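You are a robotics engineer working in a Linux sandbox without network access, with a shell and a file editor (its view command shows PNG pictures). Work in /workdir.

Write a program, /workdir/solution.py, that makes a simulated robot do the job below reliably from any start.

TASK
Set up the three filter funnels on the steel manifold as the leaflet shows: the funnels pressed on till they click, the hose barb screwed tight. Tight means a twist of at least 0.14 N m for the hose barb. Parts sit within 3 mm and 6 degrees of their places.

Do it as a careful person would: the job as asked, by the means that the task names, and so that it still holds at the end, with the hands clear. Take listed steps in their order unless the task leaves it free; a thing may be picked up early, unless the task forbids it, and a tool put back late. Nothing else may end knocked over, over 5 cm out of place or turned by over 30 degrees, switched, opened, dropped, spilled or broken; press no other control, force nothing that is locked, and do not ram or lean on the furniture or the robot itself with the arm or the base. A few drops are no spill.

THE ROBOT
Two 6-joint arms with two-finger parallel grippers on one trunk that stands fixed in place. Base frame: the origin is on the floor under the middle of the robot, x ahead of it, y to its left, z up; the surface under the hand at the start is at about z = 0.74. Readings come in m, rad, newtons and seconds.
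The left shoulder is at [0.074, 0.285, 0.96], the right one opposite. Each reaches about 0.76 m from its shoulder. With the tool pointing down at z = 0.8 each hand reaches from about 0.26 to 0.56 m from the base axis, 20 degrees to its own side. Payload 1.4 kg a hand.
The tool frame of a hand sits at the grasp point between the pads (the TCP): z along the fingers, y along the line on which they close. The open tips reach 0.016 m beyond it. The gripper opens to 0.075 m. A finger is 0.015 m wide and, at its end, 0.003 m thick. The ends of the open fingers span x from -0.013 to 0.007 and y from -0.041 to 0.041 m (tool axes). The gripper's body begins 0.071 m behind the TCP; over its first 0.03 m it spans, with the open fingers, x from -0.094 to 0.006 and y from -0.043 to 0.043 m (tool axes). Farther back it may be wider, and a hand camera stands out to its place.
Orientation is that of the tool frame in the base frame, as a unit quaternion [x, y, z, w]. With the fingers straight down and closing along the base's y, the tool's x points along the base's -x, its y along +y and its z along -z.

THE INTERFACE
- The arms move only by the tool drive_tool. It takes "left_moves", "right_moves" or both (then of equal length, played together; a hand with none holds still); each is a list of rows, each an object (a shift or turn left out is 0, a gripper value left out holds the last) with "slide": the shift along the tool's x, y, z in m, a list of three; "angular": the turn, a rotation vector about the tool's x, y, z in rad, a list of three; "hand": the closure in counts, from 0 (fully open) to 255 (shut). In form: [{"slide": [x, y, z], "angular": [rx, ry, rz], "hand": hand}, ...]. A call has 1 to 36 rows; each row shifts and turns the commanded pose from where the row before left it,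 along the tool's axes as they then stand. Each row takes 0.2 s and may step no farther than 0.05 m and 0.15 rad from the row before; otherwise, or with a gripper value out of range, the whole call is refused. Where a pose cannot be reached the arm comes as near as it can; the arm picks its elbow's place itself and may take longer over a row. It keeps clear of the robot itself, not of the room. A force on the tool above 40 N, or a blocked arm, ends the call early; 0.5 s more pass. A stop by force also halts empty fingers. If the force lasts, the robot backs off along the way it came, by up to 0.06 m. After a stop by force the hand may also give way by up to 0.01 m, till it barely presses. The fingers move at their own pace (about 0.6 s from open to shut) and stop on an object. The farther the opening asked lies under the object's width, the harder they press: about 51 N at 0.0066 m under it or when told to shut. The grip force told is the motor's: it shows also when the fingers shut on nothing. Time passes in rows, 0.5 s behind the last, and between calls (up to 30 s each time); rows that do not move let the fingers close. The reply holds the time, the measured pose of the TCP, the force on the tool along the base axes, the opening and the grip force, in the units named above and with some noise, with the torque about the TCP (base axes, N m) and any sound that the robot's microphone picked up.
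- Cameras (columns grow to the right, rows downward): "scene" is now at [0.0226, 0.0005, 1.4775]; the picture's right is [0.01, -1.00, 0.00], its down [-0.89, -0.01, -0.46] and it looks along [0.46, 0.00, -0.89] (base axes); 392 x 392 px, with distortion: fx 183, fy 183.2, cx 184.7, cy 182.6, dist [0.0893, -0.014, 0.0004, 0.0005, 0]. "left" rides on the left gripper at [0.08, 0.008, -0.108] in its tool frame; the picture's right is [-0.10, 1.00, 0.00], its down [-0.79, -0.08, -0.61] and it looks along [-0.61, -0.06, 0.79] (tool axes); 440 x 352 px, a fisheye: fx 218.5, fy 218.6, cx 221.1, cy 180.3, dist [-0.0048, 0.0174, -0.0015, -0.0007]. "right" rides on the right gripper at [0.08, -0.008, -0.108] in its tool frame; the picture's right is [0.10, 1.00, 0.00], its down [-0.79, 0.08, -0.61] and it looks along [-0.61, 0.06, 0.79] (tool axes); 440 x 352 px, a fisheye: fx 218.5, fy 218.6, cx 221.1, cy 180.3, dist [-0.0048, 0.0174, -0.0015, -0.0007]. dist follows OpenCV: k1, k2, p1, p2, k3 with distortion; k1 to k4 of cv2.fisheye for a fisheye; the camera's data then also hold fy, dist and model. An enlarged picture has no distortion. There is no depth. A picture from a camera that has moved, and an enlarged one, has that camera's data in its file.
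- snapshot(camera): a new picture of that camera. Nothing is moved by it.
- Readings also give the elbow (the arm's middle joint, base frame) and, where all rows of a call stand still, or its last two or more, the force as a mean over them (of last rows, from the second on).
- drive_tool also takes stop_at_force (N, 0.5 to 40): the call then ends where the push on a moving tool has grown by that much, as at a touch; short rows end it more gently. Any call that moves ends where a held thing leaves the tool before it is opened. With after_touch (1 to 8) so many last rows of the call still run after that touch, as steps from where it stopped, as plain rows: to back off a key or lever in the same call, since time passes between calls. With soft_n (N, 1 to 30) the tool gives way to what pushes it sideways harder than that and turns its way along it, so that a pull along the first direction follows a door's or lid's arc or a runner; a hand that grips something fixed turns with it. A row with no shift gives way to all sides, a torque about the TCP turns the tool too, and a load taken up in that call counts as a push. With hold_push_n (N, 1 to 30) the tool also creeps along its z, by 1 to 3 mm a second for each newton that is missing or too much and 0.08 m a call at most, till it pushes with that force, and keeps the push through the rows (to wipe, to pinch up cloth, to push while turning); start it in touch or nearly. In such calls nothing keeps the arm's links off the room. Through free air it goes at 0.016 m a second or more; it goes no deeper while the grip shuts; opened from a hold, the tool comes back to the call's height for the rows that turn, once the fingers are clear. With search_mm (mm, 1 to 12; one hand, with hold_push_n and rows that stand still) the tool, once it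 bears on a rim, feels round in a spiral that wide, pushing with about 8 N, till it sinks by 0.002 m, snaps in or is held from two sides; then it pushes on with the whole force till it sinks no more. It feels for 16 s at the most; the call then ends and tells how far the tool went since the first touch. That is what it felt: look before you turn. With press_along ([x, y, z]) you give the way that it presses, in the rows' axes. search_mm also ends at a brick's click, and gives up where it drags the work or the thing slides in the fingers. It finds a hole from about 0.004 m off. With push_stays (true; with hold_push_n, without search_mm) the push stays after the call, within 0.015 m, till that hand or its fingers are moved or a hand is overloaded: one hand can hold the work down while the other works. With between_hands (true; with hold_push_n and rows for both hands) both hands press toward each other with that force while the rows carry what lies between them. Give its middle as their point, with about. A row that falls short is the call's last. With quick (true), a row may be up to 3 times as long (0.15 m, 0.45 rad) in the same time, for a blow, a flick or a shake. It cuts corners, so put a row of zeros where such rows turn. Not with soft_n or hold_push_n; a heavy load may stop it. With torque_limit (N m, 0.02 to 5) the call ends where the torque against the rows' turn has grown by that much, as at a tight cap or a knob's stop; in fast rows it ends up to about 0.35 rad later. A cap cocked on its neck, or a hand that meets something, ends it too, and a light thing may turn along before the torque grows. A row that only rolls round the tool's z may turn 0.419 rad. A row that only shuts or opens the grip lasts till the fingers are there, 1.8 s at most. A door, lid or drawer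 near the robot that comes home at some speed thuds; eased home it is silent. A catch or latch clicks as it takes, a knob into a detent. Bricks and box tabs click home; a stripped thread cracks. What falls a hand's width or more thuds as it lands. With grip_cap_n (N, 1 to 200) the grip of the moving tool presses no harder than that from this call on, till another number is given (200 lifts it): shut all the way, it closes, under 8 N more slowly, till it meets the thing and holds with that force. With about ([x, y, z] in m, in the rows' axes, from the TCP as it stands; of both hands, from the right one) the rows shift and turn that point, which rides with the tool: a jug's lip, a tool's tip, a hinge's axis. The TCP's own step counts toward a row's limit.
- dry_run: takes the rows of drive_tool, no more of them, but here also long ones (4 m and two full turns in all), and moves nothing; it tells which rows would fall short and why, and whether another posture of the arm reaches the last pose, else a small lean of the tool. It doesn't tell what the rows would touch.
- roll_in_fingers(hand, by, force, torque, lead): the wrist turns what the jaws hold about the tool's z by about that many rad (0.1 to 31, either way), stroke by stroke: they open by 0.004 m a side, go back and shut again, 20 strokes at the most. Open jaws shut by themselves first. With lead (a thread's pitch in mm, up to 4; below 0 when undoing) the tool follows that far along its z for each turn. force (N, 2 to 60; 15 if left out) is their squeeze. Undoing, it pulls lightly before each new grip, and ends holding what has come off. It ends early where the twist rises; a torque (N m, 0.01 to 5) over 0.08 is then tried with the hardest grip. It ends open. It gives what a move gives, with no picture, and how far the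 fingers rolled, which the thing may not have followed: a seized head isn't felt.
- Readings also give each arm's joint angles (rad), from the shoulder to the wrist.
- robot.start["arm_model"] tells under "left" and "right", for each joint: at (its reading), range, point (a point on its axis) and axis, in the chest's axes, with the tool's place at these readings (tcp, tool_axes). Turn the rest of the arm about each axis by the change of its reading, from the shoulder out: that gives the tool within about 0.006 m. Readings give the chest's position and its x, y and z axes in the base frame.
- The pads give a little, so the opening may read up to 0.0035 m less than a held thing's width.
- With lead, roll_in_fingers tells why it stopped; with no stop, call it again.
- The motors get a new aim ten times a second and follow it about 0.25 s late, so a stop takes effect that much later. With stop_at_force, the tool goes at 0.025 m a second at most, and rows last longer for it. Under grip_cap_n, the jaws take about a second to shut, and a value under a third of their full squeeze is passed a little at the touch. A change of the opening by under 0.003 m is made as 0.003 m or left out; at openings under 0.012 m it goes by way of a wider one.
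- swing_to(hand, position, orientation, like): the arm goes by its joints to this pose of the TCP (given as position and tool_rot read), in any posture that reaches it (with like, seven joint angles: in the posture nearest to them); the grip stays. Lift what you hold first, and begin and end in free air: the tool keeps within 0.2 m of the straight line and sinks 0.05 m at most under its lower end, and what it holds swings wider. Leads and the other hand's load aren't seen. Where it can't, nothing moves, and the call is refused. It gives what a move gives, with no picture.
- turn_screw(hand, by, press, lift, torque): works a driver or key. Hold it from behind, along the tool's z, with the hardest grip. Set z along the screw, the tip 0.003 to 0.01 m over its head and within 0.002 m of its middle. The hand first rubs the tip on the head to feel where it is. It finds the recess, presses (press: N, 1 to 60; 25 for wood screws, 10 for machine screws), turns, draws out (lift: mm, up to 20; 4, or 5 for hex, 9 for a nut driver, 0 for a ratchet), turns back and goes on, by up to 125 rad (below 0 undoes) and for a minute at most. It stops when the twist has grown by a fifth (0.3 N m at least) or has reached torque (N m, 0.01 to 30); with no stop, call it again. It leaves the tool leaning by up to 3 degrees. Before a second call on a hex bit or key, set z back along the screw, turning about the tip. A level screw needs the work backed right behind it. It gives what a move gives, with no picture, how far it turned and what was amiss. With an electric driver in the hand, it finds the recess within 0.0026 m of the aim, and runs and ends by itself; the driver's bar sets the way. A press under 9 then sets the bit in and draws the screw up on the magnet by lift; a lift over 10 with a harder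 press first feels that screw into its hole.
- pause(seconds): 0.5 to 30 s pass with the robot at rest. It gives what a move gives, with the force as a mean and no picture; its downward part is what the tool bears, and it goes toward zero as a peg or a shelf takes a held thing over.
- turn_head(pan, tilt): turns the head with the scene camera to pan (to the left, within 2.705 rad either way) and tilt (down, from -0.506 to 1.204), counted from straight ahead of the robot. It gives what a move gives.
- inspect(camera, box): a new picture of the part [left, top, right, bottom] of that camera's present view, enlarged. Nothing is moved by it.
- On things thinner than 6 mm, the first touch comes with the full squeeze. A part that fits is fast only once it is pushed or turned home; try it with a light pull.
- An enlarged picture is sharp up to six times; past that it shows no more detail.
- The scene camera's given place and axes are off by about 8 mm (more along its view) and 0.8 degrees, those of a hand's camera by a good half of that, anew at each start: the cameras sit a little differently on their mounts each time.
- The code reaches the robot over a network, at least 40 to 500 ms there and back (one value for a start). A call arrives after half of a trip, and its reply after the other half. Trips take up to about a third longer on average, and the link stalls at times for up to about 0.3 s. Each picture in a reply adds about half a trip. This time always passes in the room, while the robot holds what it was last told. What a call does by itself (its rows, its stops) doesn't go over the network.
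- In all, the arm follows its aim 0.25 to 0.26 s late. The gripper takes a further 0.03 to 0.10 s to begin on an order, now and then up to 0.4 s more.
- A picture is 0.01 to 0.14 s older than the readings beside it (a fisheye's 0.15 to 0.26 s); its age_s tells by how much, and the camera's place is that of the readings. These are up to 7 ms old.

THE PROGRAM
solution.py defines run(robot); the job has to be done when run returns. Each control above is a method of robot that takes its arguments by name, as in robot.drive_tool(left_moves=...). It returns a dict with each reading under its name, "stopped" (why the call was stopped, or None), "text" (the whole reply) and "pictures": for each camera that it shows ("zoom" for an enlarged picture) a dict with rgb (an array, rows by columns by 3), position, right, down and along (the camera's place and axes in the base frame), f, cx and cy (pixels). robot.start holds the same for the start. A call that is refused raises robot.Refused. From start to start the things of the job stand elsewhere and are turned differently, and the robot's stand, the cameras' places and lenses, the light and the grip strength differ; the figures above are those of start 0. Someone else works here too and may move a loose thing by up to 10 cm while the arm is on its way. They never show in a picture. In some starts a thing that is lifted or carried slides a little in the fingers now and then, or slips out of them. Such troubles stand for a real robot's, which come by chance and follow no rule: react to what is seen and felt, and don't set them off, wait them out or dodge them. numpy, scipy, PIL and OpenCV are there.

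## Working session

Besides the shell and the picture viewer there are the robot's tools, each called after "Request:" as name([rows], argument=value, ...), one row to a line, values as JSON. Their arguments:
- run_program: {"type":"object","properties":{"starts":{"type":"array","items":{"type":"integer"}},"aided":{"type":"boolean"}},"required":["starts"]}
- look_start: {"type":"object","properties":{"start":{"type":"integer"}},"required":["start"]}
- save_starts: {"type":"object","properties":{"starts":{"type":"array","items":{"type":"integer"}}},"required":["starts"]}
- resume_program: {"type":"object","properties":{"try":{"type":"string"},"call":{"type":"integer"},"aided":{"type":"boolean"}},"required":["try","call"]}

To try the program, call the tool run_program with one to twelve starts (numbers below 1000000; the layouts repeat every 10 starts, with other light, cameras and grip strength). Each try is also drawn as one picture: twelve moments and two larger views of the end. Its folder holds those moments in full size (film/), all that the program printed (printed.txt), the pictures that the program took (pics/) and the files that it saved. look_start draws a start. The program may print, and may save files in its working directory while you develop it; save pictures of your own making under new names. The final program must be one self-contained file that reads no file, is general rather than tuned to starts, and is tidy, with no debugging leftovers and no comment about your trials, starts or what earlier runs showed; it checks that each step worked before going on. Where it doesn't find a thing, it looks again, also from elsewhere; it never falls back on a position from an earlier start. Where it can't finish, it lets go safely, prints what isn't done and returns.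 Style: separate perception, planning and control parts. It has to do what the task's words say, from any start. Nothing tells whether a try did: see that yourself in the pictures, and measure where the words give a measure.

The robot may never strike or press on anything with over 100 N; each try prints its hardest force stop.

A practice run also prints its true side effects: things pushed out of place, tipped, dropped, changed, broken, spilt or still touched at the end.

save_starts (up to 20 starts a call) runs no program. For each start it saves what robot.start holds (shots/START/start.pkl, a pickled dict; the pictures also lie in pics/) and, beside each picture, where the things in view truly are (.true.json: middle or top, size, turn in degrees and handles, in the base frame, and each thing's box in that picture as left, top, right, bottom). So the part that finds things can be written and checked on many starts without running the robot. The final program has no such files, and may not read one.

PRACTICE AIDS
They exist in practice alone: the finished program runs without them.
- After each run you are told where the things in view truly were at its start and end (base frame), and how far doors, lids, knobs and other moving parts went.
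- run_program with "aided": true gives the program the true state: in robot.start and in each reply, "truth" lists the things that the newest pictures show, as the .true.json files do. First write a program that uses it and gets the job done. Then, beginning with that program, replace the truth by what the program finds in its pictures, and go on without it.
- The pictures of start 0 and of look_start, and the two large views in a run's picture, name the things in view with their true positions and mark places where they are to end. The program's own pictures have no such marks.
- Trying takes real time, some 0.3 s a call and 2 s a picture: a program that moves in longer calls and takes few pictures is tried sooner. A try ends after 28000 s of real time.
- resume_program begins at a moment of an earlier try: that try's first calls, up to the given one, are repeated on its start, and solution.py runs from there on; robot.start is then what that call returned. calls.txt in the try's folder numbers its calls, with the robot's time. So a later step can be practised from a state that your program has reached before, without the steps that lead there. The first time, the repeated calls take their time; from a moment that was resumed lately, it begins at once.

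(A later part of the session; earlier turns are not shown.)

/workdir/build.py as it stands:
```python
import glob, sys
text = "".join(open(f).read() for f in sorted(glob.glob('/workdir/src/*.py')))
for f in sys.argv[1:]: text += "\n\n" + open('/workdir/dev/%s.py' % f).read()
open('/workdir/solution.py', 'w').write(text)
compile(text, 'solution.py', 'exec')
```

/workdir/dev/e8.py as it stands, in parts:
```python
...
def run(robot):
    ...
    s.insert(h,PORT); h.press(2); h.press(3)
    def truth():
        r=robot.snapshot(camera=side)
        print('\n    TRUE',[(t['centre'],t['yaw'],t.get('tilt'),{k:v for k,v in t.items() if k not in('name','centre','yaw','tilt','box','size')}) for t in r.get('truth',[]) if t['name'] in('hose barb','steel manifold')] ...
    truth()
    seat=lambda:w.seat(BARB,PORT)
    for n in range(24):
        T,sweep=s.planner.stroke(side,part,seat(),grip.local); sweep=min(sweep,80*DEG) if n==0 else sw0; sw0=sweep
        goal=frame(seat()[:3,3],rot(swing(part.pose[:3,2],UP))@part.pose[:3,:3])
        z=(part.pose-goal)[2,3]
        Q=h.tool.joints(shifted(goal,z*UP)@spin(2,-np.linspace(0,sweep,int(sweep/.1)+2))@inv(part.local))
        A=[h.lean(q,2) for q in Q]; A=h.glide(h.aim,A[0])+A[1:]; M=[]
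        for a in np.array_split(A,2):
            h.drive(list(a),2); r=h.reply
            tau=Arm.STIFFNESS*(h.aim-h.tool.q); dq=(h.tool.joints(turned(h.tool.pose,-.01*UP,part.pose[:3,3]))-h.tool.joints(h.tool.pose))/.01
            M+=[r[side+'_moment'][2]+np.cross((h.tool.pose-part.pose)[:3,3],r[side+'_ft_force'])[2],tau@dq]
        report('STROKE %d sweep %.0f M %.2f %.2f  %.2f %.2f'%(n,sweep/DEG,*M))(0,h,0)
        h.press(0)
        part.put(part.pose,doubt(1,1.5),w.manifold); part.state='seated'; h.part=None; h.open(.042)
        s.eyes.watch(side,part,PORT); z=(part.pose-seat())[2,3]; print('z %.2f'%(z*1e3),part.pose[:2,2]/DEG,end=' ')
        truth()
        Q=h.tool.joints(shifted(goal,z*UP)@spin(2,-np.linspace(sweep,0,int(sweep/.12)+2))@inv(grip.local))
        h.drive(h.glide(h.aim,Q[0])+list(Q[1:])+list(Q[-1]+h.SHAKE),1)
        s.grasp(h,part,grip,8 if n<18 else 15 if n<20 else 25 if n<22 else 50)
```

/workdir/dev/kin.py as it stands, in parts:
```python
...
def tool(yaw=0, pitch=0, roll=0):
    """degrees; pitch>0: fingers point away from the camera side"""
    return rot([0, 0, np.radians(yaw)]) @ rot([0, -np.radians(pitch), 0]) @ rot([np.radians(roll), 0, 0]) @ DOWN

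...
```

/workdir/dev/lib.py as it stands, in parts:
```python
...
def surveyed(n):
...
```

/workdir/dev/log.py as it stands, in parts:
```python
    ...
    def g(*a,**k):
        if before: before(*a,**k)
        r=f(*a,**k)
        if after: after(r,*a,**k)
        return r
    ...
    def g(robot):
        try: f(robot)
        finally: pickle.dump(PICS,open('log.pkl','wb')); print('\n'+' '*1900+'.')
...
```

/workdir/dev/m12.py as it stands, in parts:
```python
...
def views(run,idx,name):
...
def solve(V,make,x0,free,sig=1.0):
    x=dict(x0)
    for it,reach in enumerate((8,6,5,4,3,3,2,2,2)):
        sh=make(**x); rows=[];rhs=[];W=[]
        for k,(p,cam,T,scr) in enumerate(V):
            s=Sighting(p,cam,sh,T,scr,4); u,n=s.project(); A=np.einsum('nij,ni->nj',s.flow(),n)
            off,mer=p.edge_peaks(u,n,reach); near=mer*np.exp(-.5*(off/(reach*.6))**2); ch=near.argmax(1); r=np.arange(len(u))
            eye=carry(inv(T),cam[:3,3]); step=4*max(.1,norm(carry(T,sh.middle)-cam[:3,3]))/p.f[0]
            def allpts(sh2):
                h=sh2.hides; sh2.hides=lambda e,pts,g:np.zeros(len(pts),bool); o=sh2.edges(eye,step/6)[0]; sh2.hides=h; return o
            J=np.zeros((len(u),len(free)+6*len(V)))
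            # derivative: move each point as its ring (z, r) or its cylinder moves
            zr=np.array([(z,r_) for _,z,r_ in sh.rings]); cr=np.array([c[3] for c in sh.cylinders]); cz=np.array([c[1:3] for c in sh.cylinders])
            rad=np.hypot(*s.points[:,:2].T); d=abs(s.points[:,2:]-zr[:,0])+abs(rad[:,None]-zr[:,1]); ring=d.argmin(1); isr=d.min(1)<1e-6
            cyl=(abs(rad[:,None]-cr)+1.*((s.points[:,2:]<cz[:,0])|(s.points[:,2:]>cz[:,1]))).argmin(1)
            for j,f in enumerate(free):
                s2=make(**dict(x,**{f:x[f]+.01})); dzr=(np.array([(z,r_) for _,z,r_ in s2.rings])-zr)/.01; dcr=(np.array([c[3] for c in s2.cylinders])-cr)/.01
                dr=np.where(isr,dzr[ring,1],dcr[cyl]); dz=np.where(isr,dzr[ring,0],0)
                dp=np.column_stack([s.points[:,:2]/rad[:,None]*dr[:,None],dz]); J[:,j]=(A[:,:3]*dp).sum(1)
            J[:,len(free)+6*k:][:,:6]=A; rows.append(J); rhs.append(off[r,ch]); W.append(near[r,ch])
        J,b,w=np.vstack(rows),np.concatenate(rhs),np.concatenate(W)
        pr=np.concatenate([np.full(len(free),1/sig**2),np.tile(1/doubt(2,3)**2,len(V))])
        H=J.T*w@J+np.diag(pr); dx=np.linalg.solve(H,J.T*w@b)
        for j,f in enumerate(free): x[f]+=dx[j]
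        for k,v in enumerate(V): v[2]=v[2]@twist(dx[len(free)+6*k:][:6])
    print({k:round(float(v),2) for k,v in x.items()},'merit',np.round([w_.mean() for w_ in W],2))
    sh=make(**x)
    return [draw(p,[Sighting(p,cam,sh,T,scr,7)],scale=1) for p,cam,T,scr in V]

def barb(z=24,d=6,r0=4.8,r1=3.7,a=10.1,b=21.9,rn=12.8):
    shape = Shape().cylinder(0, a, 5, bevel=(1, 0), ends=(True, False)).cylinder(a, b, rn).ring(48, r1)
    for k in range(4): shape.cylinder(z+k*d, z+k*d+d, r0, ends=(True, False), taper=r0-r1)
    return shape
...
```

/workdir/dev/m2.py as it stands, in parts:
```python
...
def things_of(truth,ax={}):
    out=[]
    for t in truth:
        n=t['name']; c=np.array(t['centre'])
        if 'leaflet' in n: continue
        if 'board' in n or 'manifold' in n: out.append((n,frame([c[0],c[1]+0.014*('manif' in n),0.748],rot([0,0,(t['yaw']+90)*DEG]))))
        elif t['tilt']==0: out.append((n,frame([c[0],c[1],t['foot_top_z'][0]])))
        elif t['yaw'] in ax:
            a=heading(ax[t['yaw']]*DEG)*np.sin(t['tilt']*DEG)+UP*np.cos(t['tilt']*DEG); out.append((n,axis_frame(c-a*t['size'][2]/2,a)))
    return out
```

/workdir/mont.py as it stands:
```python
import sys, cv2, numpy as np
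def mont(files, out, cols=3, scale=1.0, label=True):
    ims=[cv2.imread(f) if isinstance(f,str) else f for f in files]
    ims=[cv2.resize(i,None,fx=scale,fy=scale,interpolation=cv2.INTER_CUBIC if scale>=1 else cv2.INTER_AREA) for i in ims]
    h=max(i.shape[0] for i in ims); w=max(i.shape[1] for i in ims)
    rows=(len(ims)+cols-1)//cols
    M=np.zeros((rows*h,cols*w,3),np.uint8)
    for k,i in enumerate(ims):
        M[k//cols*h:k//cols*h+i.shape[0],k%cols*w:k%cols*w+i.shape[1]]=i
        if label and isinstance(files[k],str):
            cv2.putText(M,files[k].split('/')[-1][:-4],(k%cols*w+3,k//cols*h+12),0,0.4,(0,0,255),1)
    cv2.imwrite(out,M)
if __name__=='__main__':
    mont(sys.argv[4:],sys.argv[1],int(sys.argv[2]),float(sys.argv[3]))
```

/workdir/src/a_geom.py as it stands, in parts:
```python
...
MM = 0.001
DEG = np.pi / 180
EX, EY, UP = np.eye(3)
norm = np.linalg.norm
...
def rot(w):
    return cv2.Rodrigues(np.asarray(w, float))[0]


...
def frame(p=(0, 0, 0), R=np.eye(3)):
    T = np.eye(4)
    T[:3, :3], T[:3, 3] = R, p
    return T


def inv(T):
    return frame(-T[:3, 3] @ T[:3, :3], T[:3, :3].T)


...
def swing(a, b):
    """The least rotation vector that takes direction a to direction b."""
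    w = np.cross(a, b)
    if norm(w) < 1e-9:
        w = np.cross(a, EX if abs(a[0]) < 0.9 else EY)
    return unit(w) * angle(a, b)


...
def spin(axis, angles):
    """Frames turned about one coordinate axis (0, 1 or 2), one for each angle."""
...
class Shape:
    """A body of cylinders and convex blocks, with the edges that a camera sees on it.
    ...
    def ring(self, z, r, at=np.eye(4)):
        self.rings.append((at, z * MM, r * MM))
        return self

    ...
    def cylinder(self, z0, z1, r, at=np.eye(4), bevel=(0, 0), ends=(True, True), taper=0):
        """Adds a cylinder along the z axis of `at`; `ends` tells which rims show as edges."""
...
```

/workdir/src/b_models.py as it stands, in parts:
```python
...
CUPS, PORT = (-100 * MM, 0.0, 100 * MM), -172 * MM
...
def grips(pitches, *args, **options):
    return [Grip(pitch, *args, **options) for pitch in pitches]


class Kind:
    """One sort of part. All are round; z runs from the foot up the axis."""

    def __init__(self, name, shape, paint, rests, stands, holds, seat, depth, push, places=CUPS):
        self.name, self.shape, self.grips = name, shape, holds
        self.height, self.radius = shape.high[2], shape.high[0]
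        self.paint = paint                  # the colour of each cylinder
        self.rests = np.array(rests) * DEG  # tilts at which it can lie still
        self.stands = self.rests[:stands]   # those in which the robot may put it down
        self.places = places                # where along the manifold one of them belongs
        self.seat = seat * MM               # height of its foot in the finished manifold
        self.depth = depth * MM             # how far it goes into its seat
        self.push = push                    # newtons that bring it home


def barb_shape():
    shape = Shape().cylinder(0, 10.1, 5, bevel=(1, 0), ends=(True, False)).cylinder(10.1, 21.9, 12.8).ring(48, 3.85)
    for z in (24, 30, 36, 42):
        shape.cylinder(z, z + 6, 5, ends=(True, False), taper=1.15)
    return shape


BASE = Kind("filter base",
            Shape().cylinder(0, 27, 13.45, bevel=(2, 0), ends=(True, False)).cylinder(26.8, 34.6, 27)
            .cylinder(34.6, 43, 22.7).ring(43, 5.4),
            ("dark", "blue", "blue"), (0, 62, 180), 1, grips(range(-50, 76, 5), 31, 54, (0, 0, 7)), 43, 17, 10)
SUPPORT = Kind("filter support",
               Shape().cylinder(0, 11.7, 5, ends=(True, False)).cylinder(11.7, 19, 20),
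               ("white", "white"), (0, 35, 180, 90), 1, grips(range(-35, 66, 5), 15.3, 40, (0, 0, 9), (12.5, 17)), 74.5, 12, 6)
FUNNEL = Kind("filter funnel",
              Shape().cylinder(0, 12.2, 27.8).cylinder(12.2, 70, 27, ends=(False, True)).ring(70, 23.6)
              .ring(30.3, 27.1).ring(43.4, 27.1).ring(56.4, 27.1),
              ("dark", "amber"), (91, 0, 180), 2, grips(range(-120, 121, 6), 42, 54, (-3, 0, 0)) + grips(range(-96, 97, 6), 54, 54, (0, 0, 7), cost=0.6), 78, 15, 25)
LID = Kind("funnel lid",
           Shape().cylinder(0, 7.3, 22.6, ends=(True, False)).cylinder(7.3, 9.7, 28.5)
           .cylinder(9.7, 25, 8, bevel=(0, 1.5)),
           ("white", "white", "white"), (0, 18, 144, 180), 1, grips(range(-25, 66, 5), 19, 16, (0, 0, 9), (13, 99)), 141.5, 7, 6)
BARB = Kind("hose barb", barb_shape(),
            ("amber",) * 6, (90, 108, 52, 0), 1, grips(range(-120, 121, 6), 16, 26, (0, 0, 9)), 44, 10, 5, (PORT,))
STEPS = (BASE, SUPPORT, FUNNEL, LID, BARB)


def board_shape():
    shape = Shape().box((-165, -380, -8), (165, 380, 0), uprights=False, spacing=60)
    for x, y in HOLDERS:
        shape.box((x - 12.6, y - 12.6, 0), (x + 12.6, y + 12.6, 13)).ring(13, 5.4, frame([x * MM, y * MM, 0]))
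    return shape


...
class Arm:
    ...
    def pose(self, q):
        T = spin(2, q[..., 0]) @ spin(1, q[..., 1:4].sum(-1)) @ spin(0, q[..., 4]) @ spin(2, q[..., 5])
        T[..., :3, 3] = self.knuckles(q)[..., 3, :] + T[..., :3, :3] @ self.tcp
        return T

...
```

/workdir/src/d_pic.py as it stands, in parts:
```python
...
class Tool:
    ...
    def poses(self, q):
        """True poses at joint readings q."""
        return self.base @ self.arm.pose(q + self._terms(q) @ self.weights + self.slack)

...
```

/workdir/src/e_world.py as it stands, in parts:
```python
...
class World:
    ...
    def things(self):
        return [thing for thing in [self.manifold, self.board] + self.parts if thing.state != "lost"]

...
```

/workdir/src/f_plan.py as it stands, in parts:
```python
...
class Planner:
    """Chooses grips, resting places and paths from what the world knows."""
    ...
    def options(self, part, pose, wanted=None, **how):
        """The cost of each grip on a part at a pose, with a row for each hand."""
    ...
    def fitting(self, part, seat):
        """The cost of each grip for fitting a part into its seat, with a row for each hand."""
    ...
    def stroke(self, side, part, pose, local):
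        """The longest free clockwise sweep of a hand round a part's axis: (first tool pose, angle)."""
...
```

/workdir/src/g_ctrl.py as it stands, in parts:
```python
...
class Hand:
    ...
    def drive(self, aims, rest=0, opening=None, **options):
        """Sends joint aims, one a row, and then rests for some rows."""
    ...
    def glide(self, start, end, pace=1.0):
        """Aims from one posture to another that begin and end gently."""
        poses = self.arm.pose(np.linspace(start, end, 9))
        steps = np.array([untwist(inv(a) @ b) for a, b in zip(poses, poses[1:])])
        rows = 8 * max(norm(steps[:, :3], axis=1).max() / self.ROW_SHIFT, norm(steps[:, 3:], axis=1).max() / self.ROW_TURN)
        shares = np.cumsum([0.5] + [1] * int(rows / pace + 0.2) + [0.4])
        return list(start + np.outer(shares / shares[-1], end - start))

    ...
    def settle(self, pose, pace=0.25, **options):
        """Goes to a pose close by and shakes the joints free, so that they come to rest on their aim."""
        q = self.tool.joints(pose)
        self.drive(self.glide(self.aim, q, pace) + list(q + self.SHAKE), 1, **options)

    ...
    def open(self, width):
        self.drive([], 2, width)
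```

```bash
cd /workdir; sed 's/{.foot_top_z.: \[0.748, 0.808\]}//; s/foot_top_z//' runs/015_start3/printed.txt | cut -c1-200 | tail -n +30 | head -170
```

```text
  File "solution.py", line 1553, in g
    try: f(robot)
         ~^^^^^^^
  File "solution.py", line 1574, in run
    part,side,grip,stage=s.planner.route([part],w.seat(BARB,PORT)); h=s.hands[side]
                         ~~~~~~~~~~~~~~~^^^^^^^^^^^^^^^^^^^^^^^^^^
  File "solution.py", line 1238, in route
    raise Stuck(f"no way was found to bring a {part.kind.name} to its place")
<run_path>.Stuck: no way was found to bring a hose barb to its place
```

Request:
run_program(starts=[4], aided=true)

```text
start 4: the program crashed; ended at 8 s after 13 calls; force stops 0; side effects: none; picture: runs/016_start4/film.png
truly, at the start (base frame, m): filter base middle [0.579, -0.238, 0.769], turned -3.0 degrees; filter support middle [0.287, 0.09, 0.757], turned -77.0 degrees; funnel lid middle [0.492, 0.225, 0.76], turned -90.0 degrees; filter base middle [0.399, -0.263, 0.769], turned -90.0 degrees; filter support middle [0.271, 0.024, 0.757], turned 82.0 degrees; funnel lid middle [0.348, 0.372, 0.758], turned -2.0 degrees; filter base middle [0.27, -0.228, 0.769], turned -110.0 degrees; filter support middle [0.386, -0.181, 0.757], turned -101.0 degrees; funnel lid middle [0.267, 0.282, 0.76], turned 30.0 degrees; filter funnel middle [0.503, -0.441, 0.768], turned -153.0 degrees; filter funnel middle [0.409, -0.369, 0.776], turned -121.0 degrees; filter funnel middle [0.268, -0.334, 0.775], turned -80.0 degrees; hose barb middle [0.432, 0.37, 0.753], turned 19.0 degrees; steel manifold middle [0.477, -0.02, 0.778], turned -90.0 degrees; blue work board middle [0.427, -0.02, 0.75], turned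 -90.0 degrees
truly, at the end (base frame, m): filter base middle [0.579, -0.238, 0.769], turned -3.0 degrees; filter support middle [0.287, 0.09, 0.757], turned -77.0 degrees; funnel lid middle [0.492, 0.225, 0.76], turned -90.0 degrees; filter base middle [0.399, -0.263, 0.769], turned -90.0 degrees; filter support middle [0.271, 0.024, 0.757], turned 82.0 degrees; funnel lid middle [0.348, 0.372, 0.758], turned -2.0 degrees; filter base middle [0.27, -0.228, 0.769], turned -110.0 degrees; filter support middle [0.386, -0.181, 0.757], turned -101.0 degrees; funnel lid middle [0.267, 0.282, 0.76], turned 30.0 degrees; filter funnel middle [0.503, -0.441, 0.768], turned -153.0 degrees; filter funnel middle [0.409, -0.369, 0.776], turned -121.0 degrees; filter funnel middle [0.268, -0.334, 0.775], turned -80.0 degrees; hose barb middle [0.432, 0.37, 0.753], turned 19.0 degrees
                                                                                                                                                                                                                                                                                                                                                                                                                                                                                                                                                                                                                                                                                                                                                                                                                                                                                                                                                                                                                                                                                                                                                                                                                                                                                                                                                                                                                                                                                                                                                                    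                                                                                                                                                                                                                                                                                            .
Traceback (most recent call last):
  File "solution.py", line 1553, in g
    try: f(robot)
         ~^^^^^^^
  File "solution.py", line 1574, in run
    part,side,grip,stage=s.planner.route([part],w.seat(BARB,PORT)); h=s.hands[side]
                         ~~~~~~~~~~~~~~~^^^^^^^^^^^^^^^^^^^^^^^^^^
  File "solution.py", line 1238, in route
    raise Stuck(f"no way was found to bring a {part.kind.name} to its place")
<run_path>.Stuck: no way was found to bring a hose barb to its place
```

```bash
cd /workdir; sed 's/{.foot_top_z.: \[0.748, 0.808\]}//; s/foot_top_z//' runs/016_start4/printed.txt | sed -n '/INSERT/,$p' | grep -v "^    press\|shut" | sed 's/|.* z /z /' | cut -c1-170  | head -110
```

```text
(no output)
```

```bash
cd /workdir && cat > dev/t6.py <<'EOF'
exec(open('/workdir/dev/lib.py').read())
import copy, types
w=surveyed(int(sys.argv[1])); pw=copy.copy(w); sh=Shape()
for y in CUPS: sh.cylinder(70,152,28.5,frame(y*EY)).cylinder(152,167,8,frame(y*EY))
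pw.things=lambda:w.things()+[types.SimpleNamespace(shape=sh,pose=w.manifold.pose,state='seated')]
pl=Planner(pw); part=w.parts[-1]; P=np.array([round(g.pitch/DEG) for g in BARB.grips])
show=lambda c:[dict(zip(P[np.isfinite(r)].tolist(),r[np.isfinite(r)].round(1).tolist())) for r in c]
seat=w.seat(BARB,PORT)
print(show(pl.options(part,seat,push=5)))
print([pl.stroke('right',part,seat,g.local)[1] for g in BARB.grips])
goal=pl.fitting(part,seat); start=pl.options(part,part.pose); print(show(goal),show(start))
EOF
OMP_NUM_THREADS=1 python3 dev/t6.py 4 | sed 's/np.float64//g'
```

```text
[{60: 2.8, 66: 2.4}, {-60: 1.5, -54: 0.4, -48: 0.4, -42: 0.3, -36: 0.3, -30: 0.2, -24: 0.2, -18: 0.2, -12: 0.2, -6: 0.1, 0: 0.4, 6: 1.7, 36: 1.1, 42: 0.3, 48: 0.5, 54: 0.6, 60: 0.8, 66: 2.0}]
[(0.0), (0.0), (0.0), (0.0), (0.0), (0.0), (0.0), (0.0), (0.0), (0.0), (0.1308996938995747), (0.1308996938995747), (0.2617993877991494), (0.2617993877991494), (0.5235987755982988), (0.916297857297023), (1.0471975511965976), (1.1780972450961724), (1.5707963267948966), (0.5235987755982988), (0.2617993877991494), (0.0), (0.0), (0.0), (0.0), (0.0), (0.0), (0.916297857297023), (0.6544984694978736), (0.1308996938995747), (0.0), (0.0), (0.0), (0.0), (0.0), (0.0), (0.0), (0.0), (0.0), (0.0), (0.0)]
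[{}, {42: 0.0, 48: 1.7}] [{-120: 1.1, -114: 1.5, -108: 1.3, -102: 1.0, -96: 0.6, -90: 0.4, -84: 0.3, -78: 0.3, -72: 0.3, -66: 0.4, -60: 0.6, -54: 2.2, 66: 1.6, 72: 1.2, 78: 1.1, 84: 0.8, 90: 0.6, 96: 0.4, 102: 0.3, 108: 0.5, 114: 0.8, 120: 1.1}, {}]
```

```bash
cd /workdir && cat > dev/e8pre.py <<'EOF'
Planner.fitting=lambda s,part,seat:np.array([[np.inf]*len(BARB.grips),[0 if abs(g.pitch/DEG-57)<4 else np.inf for g in BARB.grips]])
EOF
python3 - <<'EOF'
s=open('/workdir/dev/e8.py').read()
s=s.replace('''        h.drive(h.glide(h.aim,Q[0])+list(Q[1:])+list(Q[-1]+h.SHAKE),1)
''','''        if n==0: print(Q*100)
        try: h.drive(h.glide(h.aim,Q[0])+list(Q[1:])+list(Q[-1]+h.SHAKE),1)
        except Stuck as e: print(e,h.tool.q*100); h.settle(h.tool.poses(Q[-1]))
''').replace('''        goal=frame(seat()[:3,3],rot(swing(part.pose[:3,2],UP))@part.pose[:3,:3])
''','''        if n==0: R0=rot(swing(part.pose[:3,2],UP))@part.pose[:3,:3]; y0=h.tool.pose[:3,1]; R0=min((spin(2,a*DEG) for a in range(360)),key=lambda R:norm((R@inv(grip.local))[:3,1]-y0))[:3,:3]
        part.local=min(part.local@spin(2,np.arange(360)*DEG),key=lambda L:norm((L-grip.local)[:3,:3]))
        goal=frame(seat()[:3,3],R0)
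''').replace('80*DEG','55*DEG')
open('/workdir/dev/e8.py','w').write(s)
EOF
python3 build.py log e8pre e8
```

```text
(no output)
```

Request:
run_program(starts=[4], aided=true)

```text
start 4: the program ran to its end; ended at 443 s after 247 calls; force stops 0; side effects: fm barb is still touched; picture: runs/017_start4/film.png
truly, at the start (base frame, m): filter base middle [0.579, -0.238, 0.769], turned -3.0 degrees; filter support middle [0.287, 0.09, 0.757], turned -77.0 degrees; funnel lid middle [0.492, 0.225, 0.76], turned -90.0 degrees; filter base middle [0.399, -0.263, 0.769], turned -90.0 degrees; filter support middle [0.271, 0.024, 0.757], turned 82.0 degrees; funnel lid middle [0.348, 0.372, 0.758], turned -2.0 degrees; filter base middle [0.27, -0.228, 0.769], turned -110.0 degrees; filter support middle [0.386, -0.181, 0.757], turned -101.0 degrees; funnel lid middle [0.267, 0.282, 0.76], turned 30.0 degrees; filter funnel middle [0.503, -0.441, 0.768], turned -153.0 degrees; filter funnel middle [0.409, -0.369, 0.776], turned -121.0 degrees; filter funnel middle [0.268, -0.334, 0.775], turned -80.0 degrees; hose barb middle [0.432, 0.37, 0.753], turned 19.0 degrees; steel manifold middle [0.477, -0.02, 0.778], turned -90.0 degrees; blue work board middle [0.427, -0.02, 0.75], turned -90.0 degrees
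truly, at the end (base frame, m): filter base middle [0.579, -0.238, 0.769], turned -3.0 degrees; filter support middle [0.287, 0.09, 0.757], turned -77.0 degrees; funnel lid middle [0.492, 0.225, 0.76], turned -90.0 degrees; filter base middle [0.399, -0.263, 0.769], turned -90.0 degrees; filter support middle [0.271, 0.024, 0.757], turned 82.0 degrees; funnel lid middle [0.348, 0.373, 0.758], turned -2.0 degrees; filter base middle [0.27, -0.228, 0.769], turned -110.0 degrees; filter support middle [0.386, -0.181, 0.757], turned -101.0 degrees; funnel lid middle [0.267, 0.282, 0.76], turned 30.0 degrees; filter funnel middle [0.503, -0.441, 0.768], turned -153.0 degrees; filter funnel middle [0.412, -0.371, 0.776], turned -40.0 degrees; filter funnel middle [0.269, -0.339, 0.775], turned -83.0 degrees; hose barb middle [0.482, -0.177, 0.816], turned 64.0 degrees; steel manifold middle [0.48, -0.02, 0.778], turned -89.0 degrees; blue work board middle [0.427, -0.02, 0.75], turned -90.0 degrees; filter manifold leaflet middle [0.748, 0.012, 0.873], turned -94.0 degrees
 M 0.34 0.71  0.20 -1.88 off [ 4.9 -1.5  0.4] tilt [0.1 0.3] 0 F [-0.0 -1.1  2.9] w24.8 [  4   1  22  10 -26  17] 
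    press off [ 5.5 -1.8  0.7] tilt [0.1 0.5] 0 F [-2.8 -1.3  1.9] w24.8 [ 1 -4  8 -9 -3 -3] 
   pic 51 right | fold q0.34 s11 [0.6 2.7 1.3] [ 0.3 -0.3] | barb q0.67 s4 t1.00 [-3.1  0.0 -0.3] [ 0.5 -1.9] | barb q0.69 s1 t1.00 [-3.8 -0.0 -0.4] [ 0.5 -2.1] z 0.29 [-1.5  1.9] 
    TRUE [([0.482, -0.177, 0.816], 64.0, 0, {'foot_top_z': [0.792, 0.84]}), ([0.48, -0.02, 0.778], -89.0, 0, {'foot_top_z': [0.748, 0.808]})] 
    shut  50 F [ 0.1 -0.2  0.1] w24.8 [ -4 -21  12   6  -8  -3] 
                                                                                                                                                                                                                                                                                                                                                                                                                                                                                                                                                                                                                                                                                                                                                                                                                                                                                                                                                                                                                                                                                                                                                                                                                                                                                                                                                                                                                                                                                                                                                                                                                                                                                                                                                                                                                                                                                                                                                                            .
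```

```bash
cd /workdir; sed 's/{.foot_top_z.: \[0.748, 0.808\]}//; s/foot_top_z//' runs/017_start4/printed.txt | sed -n '/INSERT/,$p' | grep -v "^    press\|shut" | sed 's/|.* z /z /' | cut -c1-170  | head -110
```

```text
INSERT -0.17200000000000001 
   pic 25 right | all q0.79 s1 | all q0.79 s0 
   pic 26 right | fold q0.59 s1 | barb q0.67 s1 t0.99 [ 1.2 -0.5  0.8] [0.3 1.0] | barb q0.69 s0 t0.99 [ 1.5 -0.5  0.8] [0.4 1.3] 
    settle off [-2.8 -3.1 11.2] tilt [0.8 0.3] err [-2.5 -3.0 -3.6] F [ 0.6 -0.4 -0.8] w24.8 [ 2 -2 -5 -9  2 -1] 
   pic 27 right | fold q0.61 s1 [0.6 0.3 0.8] [ 0.0 -0.1] | barb q0.70 s1 t0.94 [-1.4  0.2 -0.2] [0.0 0.5] | barb q0.71 s0 t1.00 [-1.8  0.2 -0.3] [-0.0  0.5] 
    settle off [-2.9  1.0  4.9] tilt [ 0.3 -0.2] err [-2.8  0.9 -1.1] F [ 0.0 -0.6  0.6] w24.8 [-2  3 -7 -3 -3 -5] 
    TRUE [([0.477, -0.177, 0.821], 64.0, 0, {'': [0.797, 0.845]}), ([0.477, -0.02, 0.778], -90.0, 0, )] 
    STROKE 0 sweep 55 M 0.05 0.47  0.07 2.17 off [-0.1  1.3  5.2] tilt [-0.0 -0.6] 0 F [-1.4 -0.0  2.6] w24.8 [ -4  21  -3  12 -18   4] 
   pic 28 right z 4.54 [-0.2 -0.2] 
    TRUE [([0.478, -0.177, 0.82], 10.0, 0, {'': [0.796, 0.844]}), ([0.477, -0.02, 0.778], -90.0, 0, )] [[ 57.7  78.7 135.4  99.6 104.1 148.5]
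 [ 57.3  69.7 153.3  69.9 102.1 124.8]
 [ 56.5  62.8 168.7  42.5  97.7 102.5]
 [ 55.1  57.6 181.5  18.6  90.9  82.9]
 [ 53.1  53.9 192.0  -1.2  82.2  66.0]
 [ 50.6  51.2 200.6 -17.2  71.8  51.7]
 [ 47.4  49.2 207.4 -29.7  60.2  39.5]
 [ 43.7  47.7 212.8 -39.2  47.5  28.7]
 [ 39.5  46.7 216.8 -46.1  33.9  19.0]]

    STROKE 1 sweep 55 M 0.05 0.71  -0.01 -0.82 off [0.6 0.3 4.6] tilt [ 0.3 -0.6] 0 F [-0.9  0.0  1.7] w25.2 [  0  12  12  -3 -13  -2] 
   pic 29 right z 4.87 [-1.8  1.9] 
    TRUE [([0.478, -0.177, 0.82], -44.0, 0, {'': [0.796, 0.844]}), ([0.477, -0.02, 0.778], -90.0, 0, )] 
    STROKE 2 sweep 55 M 0.05 0.07  -0.01 2.16 off [0.9 0.6 4.7] tilt [-0.1 -0.6] 0 F [ 0.1 -0.8  0.9] w25.2 [ -2  18  -4  22 -16   9] 
   pic 30 right z 4.38 [-0.1  0.3] 
    TRUE [([0.478, -0.177, 0.82], -98.0, 0, {'': [0.796, 0.844]}), ([0.478, -0.02, 0.778], -90.0, 0, )] 
    STROKE 3 sweep 55 M 0.05 0.85  0.07 0.00 off [ 0.9 -0.2  4.2] tilt [ 0.2 -0.4] 0 F [-1.6 -0.8  2.8] w25.5 [  0  12   8   5 -16   2] 
   pic 31 right z 4.23 [-1.5  2.1] 
    TRUE [([0.478, -0.177, 0.82], -153.0, 0, {'': [0.796, 0.844]}), ([0.478, -0.02, 0.778], -90.0, 0, )] 
    STROKE 4 sweep 55 M -0.00 1.26  0.04 2.17 off [ 0.4 -0.5  3.3] tilt [ 0.2 -0.7] 0 F [ 0.0 -0.7  1.1] w25.2 [  1  18  -4  19 -12   7] 
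   pic 32 right z 3.98 [-1.1  1.5] 
    TRUE [([0.478, -0.177, 0.819], 158.0, 0, {'': [0.795, 0.843]}), ([0.478, -0.02, 0.778], -90.0, 0, )] 
    STROKE 5 sweep 55 M 0.05 0.23  0.02 -0.76 off [-0.1  0.1  3.2] tilt [ 0.4 -0.4] 0 F [-0.7 -0.3  2.1] w25.5 [ -2  10  11  -3 -15  -1] 
   pic 33 right z 3.80 [-1.3  1.8] 
    TRUE [([0.478, -0.177, 0.819], 104.0, 0, {'': [0.795, 0.843]}), ([0.478, -0.02, 0.778], -90.0, 0, )] 
    STROKE 6 sweep 55 M 0.06 0.80  0.02 0.66 off [0.0 0.5 3.5] tilt [ 0.3 -0.8] 0 F [-0.9 -0.2  2.2] w25.2 [  0  16   4   6 -10   0] 
   pic 34 right z 3.48 [-1.2  1.4] 
    TRUE [([0.478, -0.177, 0.819], 49.0, 0, {'': [0.795, 0.843]}), ([0.478, -0.02, 0.778], -90.0, 0, )] 
    STROKE 7 sweep 55 M 0.03 1.08  0.01 0.64 off [-0.2  0.1  2.9] tilt [ 0.3 -0.4] 0 F [-0.3 -0.6  0.9] w25.5 [ -2  14   3   6 -15   2] 
   pic 35 right z 3.30 [-1.5  1.8] 
    TRUE [([0.478, -0.177, 0.819], -4.0, 0, {'': [0.795, 0.843]}), ([0.478, -0.02, 0.778], -90.0, 0, )] 
    STROKE 8 sweep 55 M 0.02 0.50  0.07 1.90 off [0.0 0.5 2.8] tilt [ 0.4 -0.6] 0 F [ 0.2 -1.2  0.9] w25.5 [ -1  17  -2  17 -12  12] 
   pic 36 right z 3.10 [-1.0  1.5] 
    TRUE [([0.478, -0.177, 0.819], -58.0, 0, {'': [0.795, 0.843]}), ([0.478, -0.02, 0.778], -90.0, 0, )] 
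    STROKE 9 sweep 55 M 0.03 0.36  0.02 1.88 off [ 0.2 -0.1  2.4] tilt [ 0.4 -0.5] 0 F [-0.2 -0.4  1.8] w25.2 [  0  16  -2  17 -12  13] 
   pic 37 right z 2.85 [-1.2  1.6] 
    TRUE [([0.478, -0.177, 0.818], -111.0, 0, {'': [0.794, 0.842]}), ([0.478, -0.02, 0.778], -90.0, 0, )] 
    STROKE 10 sweep 55 M 0.05 0.65  0.06 0.03 off [-0.0  0.2  2.2] tilt [ 0.4 -0.2] 0 F [-1.3 -0.8  2.1] w25.5 [ -2  11   7   4 -17   5] 
   pic 38 right z 2.80 [-1.7  2.0] 
    TRUE [([0.478, -0.177, 0.818], -162.0, 0, {'': [0.794, 0.842]}), ([0.478, -0.02, 0.778], -90.0, 0, )] 
    STROKE 11 sweep 55 M 0.02 0.59  0.03 1.16 off [ 0.1 -0.2  1.7] tilt [ 0.5 -0.3] 0 F [-1.3  0.2  1.8] w25.5 [ -1  13   2  13 -13  14] 
   pic 39 right z 2.38 [-1.1  1.6] 
    TRUE [([0.478, -0.177, 0.818], 143.0, 0, {'': [0.794, 0.842]}), ([0.478, -0.02, 0.778], -90.0, 0, )] 
    STROKE 12 sweep 55 M 0.03 0.41  0.03 1.46 off [0.2 0.1 1.0] tilt [ 0.2 -0.4] 0 F [-0.4 -0.5  1.7] w25.5 [ -2  14  -1  16 -16   8] 
   pic 40 right z 2.35 [-1.7  2.0] 
    TRUE [([0.478, -0.177, 0.818], 93.0, 0, {'': [0.794, 0.842]}), ([0.478, -0.02, 0.778], -90.0, 0, )] 
    STROKE 13 sweep 55 M -0.00 0.76  0.00 0.25 off [0.9 0.1 2.0] tilt [ 0.3 -0.1] 0 F [-1.8 -0.0  2.4] w25.2 [ -2  11   7   9 -18   9] 
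   pic 41 right z 1.85 [-1.1  1.6] 
    TRUE [([0.48, -0.177, 0.817], 39.0, 0, {'': [0.793, 0.841]}), ([0.478, -0.02, 0.778], -90.0, 0, )] 
    STROKE 14 sweep 55 M 0.07 0.53  0.04 -0.00 off [0.6 0.4 1.1] tilt [ 0.6 -0.1] 0 F [-1.3  0.1  2.6] w25.5 [ -2  10   9   7 -17  12] 
   pic 42 right z 0.97 [-1.5  1.9] 
    TRUE [([0.48, -0.177, 0.817], -16.0, 0, {'': [0.793, 0.841]}), ([0.478, -0.02, 0.778], -90.0, 0, )] 
    STROKE 15 sweep 55 M 0.03 0.69  0.02 -0.11 off [1.7 0.4 0.5] tilt [ 0.1 -0.4] 0 F [-0.5  0.1  2.0] w25.2 [ -1  10   9   9 -17   6] 
   pic 43 right z 0.77 [-1.3  1.8] 
    TRUE [([0.481, -0.177, 0.817], -69.0, 0, {'': [0.793, 0.841]}), ([0.479, -0.02, 0.778], -89.0, 0, )] 
    STROKE 16 sweep 55 M 0.03 0.40  0.05 0.50 off [1.7 0.5 0.4] tilt [ 0.1 -0.1] 0 F [-0.7  0.3  2.8] w25.2 [ -2  11   6  15 -20  10] 
   pic 44 right z 0.56 [-1.5  1.8] 
    TRUE [([0.481, -0.177, 0.817], -123.0, 0, {'': [0.793, 0.841]}), ([0.479, -0.02, 0.778], -89.0, 0, )] 
    STROKE 17 sweep 55 M 0.06 0.07  0.03 -1.82 off [ 1.8  0.5 -0.4] tilt [ 0.4 -0.2] 0 F [-1.0 -0.5  2.6] w25.2 [  0   4  18  -1 -15   4] 
   pic 45 right z 0.37 [-1.1  1.9] 
    TRUE [([0.481, -0.177, 0.817], -177.0, 0, {'': [0.793, 0.841]}), ([0.479, -0.02, 0.778], -89.0, 0, )] 
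    STROKE 18 sweep 55 M 0.03 -0.48  0.01 -1.06 off [ 1.2  1.0 -0.5] tilt [ 0.2 -0.2] 0 F [-1.0 -0.3  2.1] w25.5 [ -4   6  13   3 -18   2] 
   pic 46 right z 0.98 [-1.5  2.0] 
    TRUE [([0.481, -0.177, 0.816], 130.0, 0, {'': [0.792, 0.84]}), ([0.479, -0.02, 0.778], -89.0, 0, )] 
    STROKE 19 sweep 55 M 0.08 0.05  0.13 -0.08 off [ 2.4 -0.1  0.6] tilt [0.1 0.1] 0 F [-0.8 -0.7  2.5] w25.2 [  0   8  10  13 -23  14] 
   pic 47 right z 0.64 [-1.3  2.3] 
    TRUE [([0.481, -0.177, 0.816], 76.0, 0, {'': [0.792, 0.84]}), ([0.479, -0.02, 0.778], -89.0, 0, )] 
    STROKE 20 sweep 55 M 0.17 0.71  0.11 -0.52 off [ 4.0 -0.5  0.5] tilt [-0.1  0.1] 0 F [ 0.1 -0.7  1.9] w25.2 [  1   6  14  16 -24  14] 
   pic 48 right z 0.33 [-1.4  1.8] 
    TRUE [([0.482, -0.177, 0.816], 64.0, 0, {'': [0.792, 0.84]}), ([0.48, -0.02, 0.778], -89.0, 0, )] 
    STROKE 21 sweep 55 M 0.22 0.29  0.05 -0.97 off [ 4.7 -2.1  0.1] tilt [-0.2  0.3] 0 F [ 0.7 -1.9  0.8] w25.2 [  4   3  16  15 -28  15] 
   pic 49 right z 0.33 [-1.3  1.7] 
    TRUE [([0.482, -0.177, 0.816], 64.0, 0, {'': [0.792, 0.84]}), ([0.48, -0.02, 0.778], -89.0, 0, )] 
    STROKE 22 sweep 55 M 0.17 0.34  0.12 -1.04 off [ 5.3 -1.8 -0.0] tilt [-0.1  0.1] 0 F [ 0.1 -1.1  2.7] w25.2 [  5   3  17  17 -27  18] 
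   pic 50 right z 0.63 [-1.5  2.1] 
    TRUE [([0.482, -0.177, 0.816], 64.0, 0, {'': [0.792, 0.84]}), ([0.48, -0.02, 0.778], -89.0, 0, )] 
    STROKE 23 sweep 55 M 0.34 0.71  0.20 -1.88 off [ 4.9 -1.5  0.4] tilt [0.1 0.3] 0 F [-0.0 -1.1  2.9] w24.8 [  4   1  22  10 -26  17] 
   pic 51 right z 0.29 [-1.5  1.9] 
    TRUE [([0.482, -0.177, 0.816], 64.0, 0, {'': [0.792, 0.84]}), ([0.48, -0.02, 0.778], -89.0, 0, )] 
                                                                                                                                                                          
```

```bash
cd /workdir && grep -c HEARD runs/017_start4/printed.txt
python3 - <<'EOF'
s=open('dev/m12.py').read()
s=s[:s.index('def barb')]
s=s.replace("cr=np.array([c[3] for c in sh.cylinders]); cz=np.array([c[1:3] for c in sh.cylinders])","cr=np.array([c[3] for c in sh.flanks]); c0=np.array([c[4] for c in sh.flanks]); cz=np.array([c[1:3] for c in sh.flanks])")
s=s.replace("dcr=(np.array([c[3] for c in s2.cylinders])-cr)/.01","dcr=(np.array([c[3] for c in s2.flanks])-cr)/.01; dc0=(np.array([c[4] for c in s2.flanks])-c0)/.01; t=(s.points[:,2]-cz[cyl,0])/(cz[cyl,1]-cz[cyl,0])").replace("dcr[cyl]);","t*dcr[cyl]+(1-t)*dc0[cyl]);")
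s+='''
def barb(z=24,d=6,r0=5,r1=3.85,a=10.1,b=21.9,rn=12.5,rf=12.8,rt=5):
    shape = Shape().cylinder(0, a, rt, bevel=(1, 0), ends=(True, False)).cylinder(a, b, rn).ring(48, r1)
    shape.flanks[-1]=(*shape.flanks[-1][:3],rf*MM,rf*MM)
    for k in range(4): shape.cylinder(z+k*d, z+k*d+d, r0, ends=(True, False), taper=r0-r1)
    return shape
for V in (views('014_start4',[24,26,27,28,29],'hose barb')+views('017',[24,26,27,30,35,40],'hose barb')+views('012',[37],'hose barb'),views('014_start4',[16,18,24,27,28,29],'hose barb')+views('012',[30,31],'hose barb')):
    ims=solve(V,barb,dict(z=24,d=6,r0=5,r1=3.85,a=10.1,b=21.9,rn=12.5,rf=12.8,rt=5),['z','d','a','b','rn','rf','r0','r1','rt'])
mont([cv2.resize(i[40:-10,70:-70],None,fx=1.6,fy=1.6) for i in ims[1:5]],'/workdir/tmp/a.png',4)
'''
open('dev/m12.py','w').write(s)
EOF
OMP_NUM_THREADS=1 python3 dev/m12.py
```

```text
0
{'z': 24.7, 'd': 6.0, 'r0': 5.28, 'r1': 3.64, 'a': 10.23, 'b': 22.3, 'rn': 12.2, 'rf': 12.83, 'rt': 4.9} merit [0.56 0.54 0.53 0.5  0.54 0.52 0.53 0.56 0.57 0.57 0.58 0.61]
{'z': 24.81, 'd': 6.0, 'r0': 5.34, 'r1': 3.75, 'a': 10.25, 'b': 22.29, 'rn': 12.54, 'rf': 12.78, 'rt': 4.88} merit [0.6  0.61 0.55 0.53 0.5  0.54 0.6  0.57]
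```

```bash
cd /workdir && python3 - <<'EOF'
s=open('src/b_models.py').read()
a=s.index('class Kind:'); b=s.index('def board_shape')
s=s[:a]+'''class Kind:
    """One sort of part. All are round; z runs from the foot up the axis."""

    def __init__(self, name, shape, paint, holds, rests, stands, seat, depth, weight, push, places=CUPS):
        self.name, self.shape, self.grips = name, shape, holds
        self.height, self.radius = shape.high[2], shape.high[0]
        self.paint = paint                    # the colour of each cylinder
        self.rests = np.array(rests) * DEG    # tilts at which it can lie still, the likeliest first
        self.stands = np.array(stands) * DEG  # tilts at which the robot may put it down
        self.places = places                  # where along the manifold one of them belongs
        self.seat = seat * MM                 # height of its foot in the finished manifold
        self.depth = depth * MM               # how far it goes into its seat
        self.weight = weight                  # in newtons
        self.push = push                      # the most newtons that it takes to bring it home


def barb_shape():
    shape = Shape().cylinder(0, 10, 4.9, bevel=(1, 0), ends=(True, False)).cylinder(10, 22, 12.85, ends=(False, False))
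    for z in (24.4, 30.4, 36.4, 42.4):
        shape.cylinder(z, min(z + 6, 48), 5.3, ends=(True, False), taper=1.6)
    return shape.ring(10, 12.5).ring(22, 12.5).ring(48, 3.8)


BASE = Kind("filter base",
            Shape().cylinder(0, 27, 13.45, bevel=(2, 0), ends=(True, False)).cylinder(26.8, 34.6, 27)
            .cylinder(34.6, 43, 22.7).ring(43, 5.4),
            ("dark", "blue", "blue"), grips(range(-50, 76, 5), 31, 54, (0, 0, 7)),
            rests=(0, 62, 180), stands=[0], seat=43, depth=17, weight=0.4, push=12)
SUPPORT = Kind("filter support",
               Shape().cylinder(0, 11.7, 5, ends=(True, False)).cylinder(11.7, 19, 20),
               ("white",) * 2, grips(range(-35, 66, 5), 15.3, 40, (0, 0, 9), (12.5, 17)),
               rests=(0, 35, 180, 90), stands=[0], seat=74.5, depth=12, weight=0.1, push=6)
FUNNEL = Kind("filter funnel",
              Shape().cylinder(0, 12.2, 27.8).cylinder(12.2, 70, 27, ends=(False, True)).ring(70, 23.6)
              .ring(30.3, 27.1).ring(43.4, 27.1).ring(56.4, 27.1),
              ("dark", "amber"),
              grips(range(-120, 121, 6), 42, 54, (-3, 0, 0)) + grips(range(-96, 97, 6), 54, 54, (0, 0, 7), cost=0.6),
              rests=(91, 0, 180), stands=[91, 0], seat=78, depth=15, weight=0.4, push=25)
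LID = Kind("funnel lid",
           Shape().cylinder(0, 7.3, 22.6, ends=(True, False)).cylinder(7.3, 9.7, 28.5).cylinder(9.7, 25, 8, bevel=(0, 1.5)),
           ("white",) * 3, grips(range(-25, 66, 5), 19, 16, (0, 0, 9), (13, 99)),
           rests=(0, 18, 144, 180), stands=[0], seat=141.5, depth=7, weight=0.15, push=6)
BARB = Kind("hose barb", barb_shape(), ("amber",) * 6, grips(range(-120, 121, 6), 16, 26, (0, 0, 9)),
            rests=(90, 108, 52, 0), stands=[90], seat=44, depth=10, weight=0.6, push=3, places=[PORT])
STEPS = (BASE, SUPPORT, FUNNEL, LID, BARB)


'''+s[b:]
open('src/b_models.py','w').write(s)
EOF
sed -n '/def stages/,/def next_task/p' src/f_plan.py
```

```text
    def stages(self, part, tilts):
        """Poses on free spots of the board in which a part can be put down, each with a cost."""
        world, kind = self.world, part.kind
        edge = world.board.shape.high - part.shape.reach - 0.01
        grid = carry(world.board.pose, [(x, y, 0) for x in np.arange(-edge[0], edge[0], 0.02)
                                        for y in np.arange(-edge[1], edge[1], 0.02)])
        others = [carry(t.pose, t.shape.skin) for t in world.things() if t not in (part, world.board)]
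        others = np.vstack(others + [carry(world.board.pose, world.board.shape.skin[world.board.shape.skin[:, 2] > MM])])
        room = norm(grid[:, None, :2] - others[:, :2], axis=-1).min(1) - part.shape.reach
        costs = np.where(room > 0.008, ramp(-room, -0.05, 0) ** 2 + abs(grid[:, 1]), np.inf)
        stages = []
        for _ in range(10):
            spot, cost = grid[costs.argmin()], costs.min()
            costs[norm(grid - spot, axis=1) < 0.06] = np.inf
            for tilt in tilts if cost < np.inf else ():
                stages += [(cost, pose) for pose in world.rest_poses(kind, tilt, spot, 8)]
        return stages

    def next_task(self):
```

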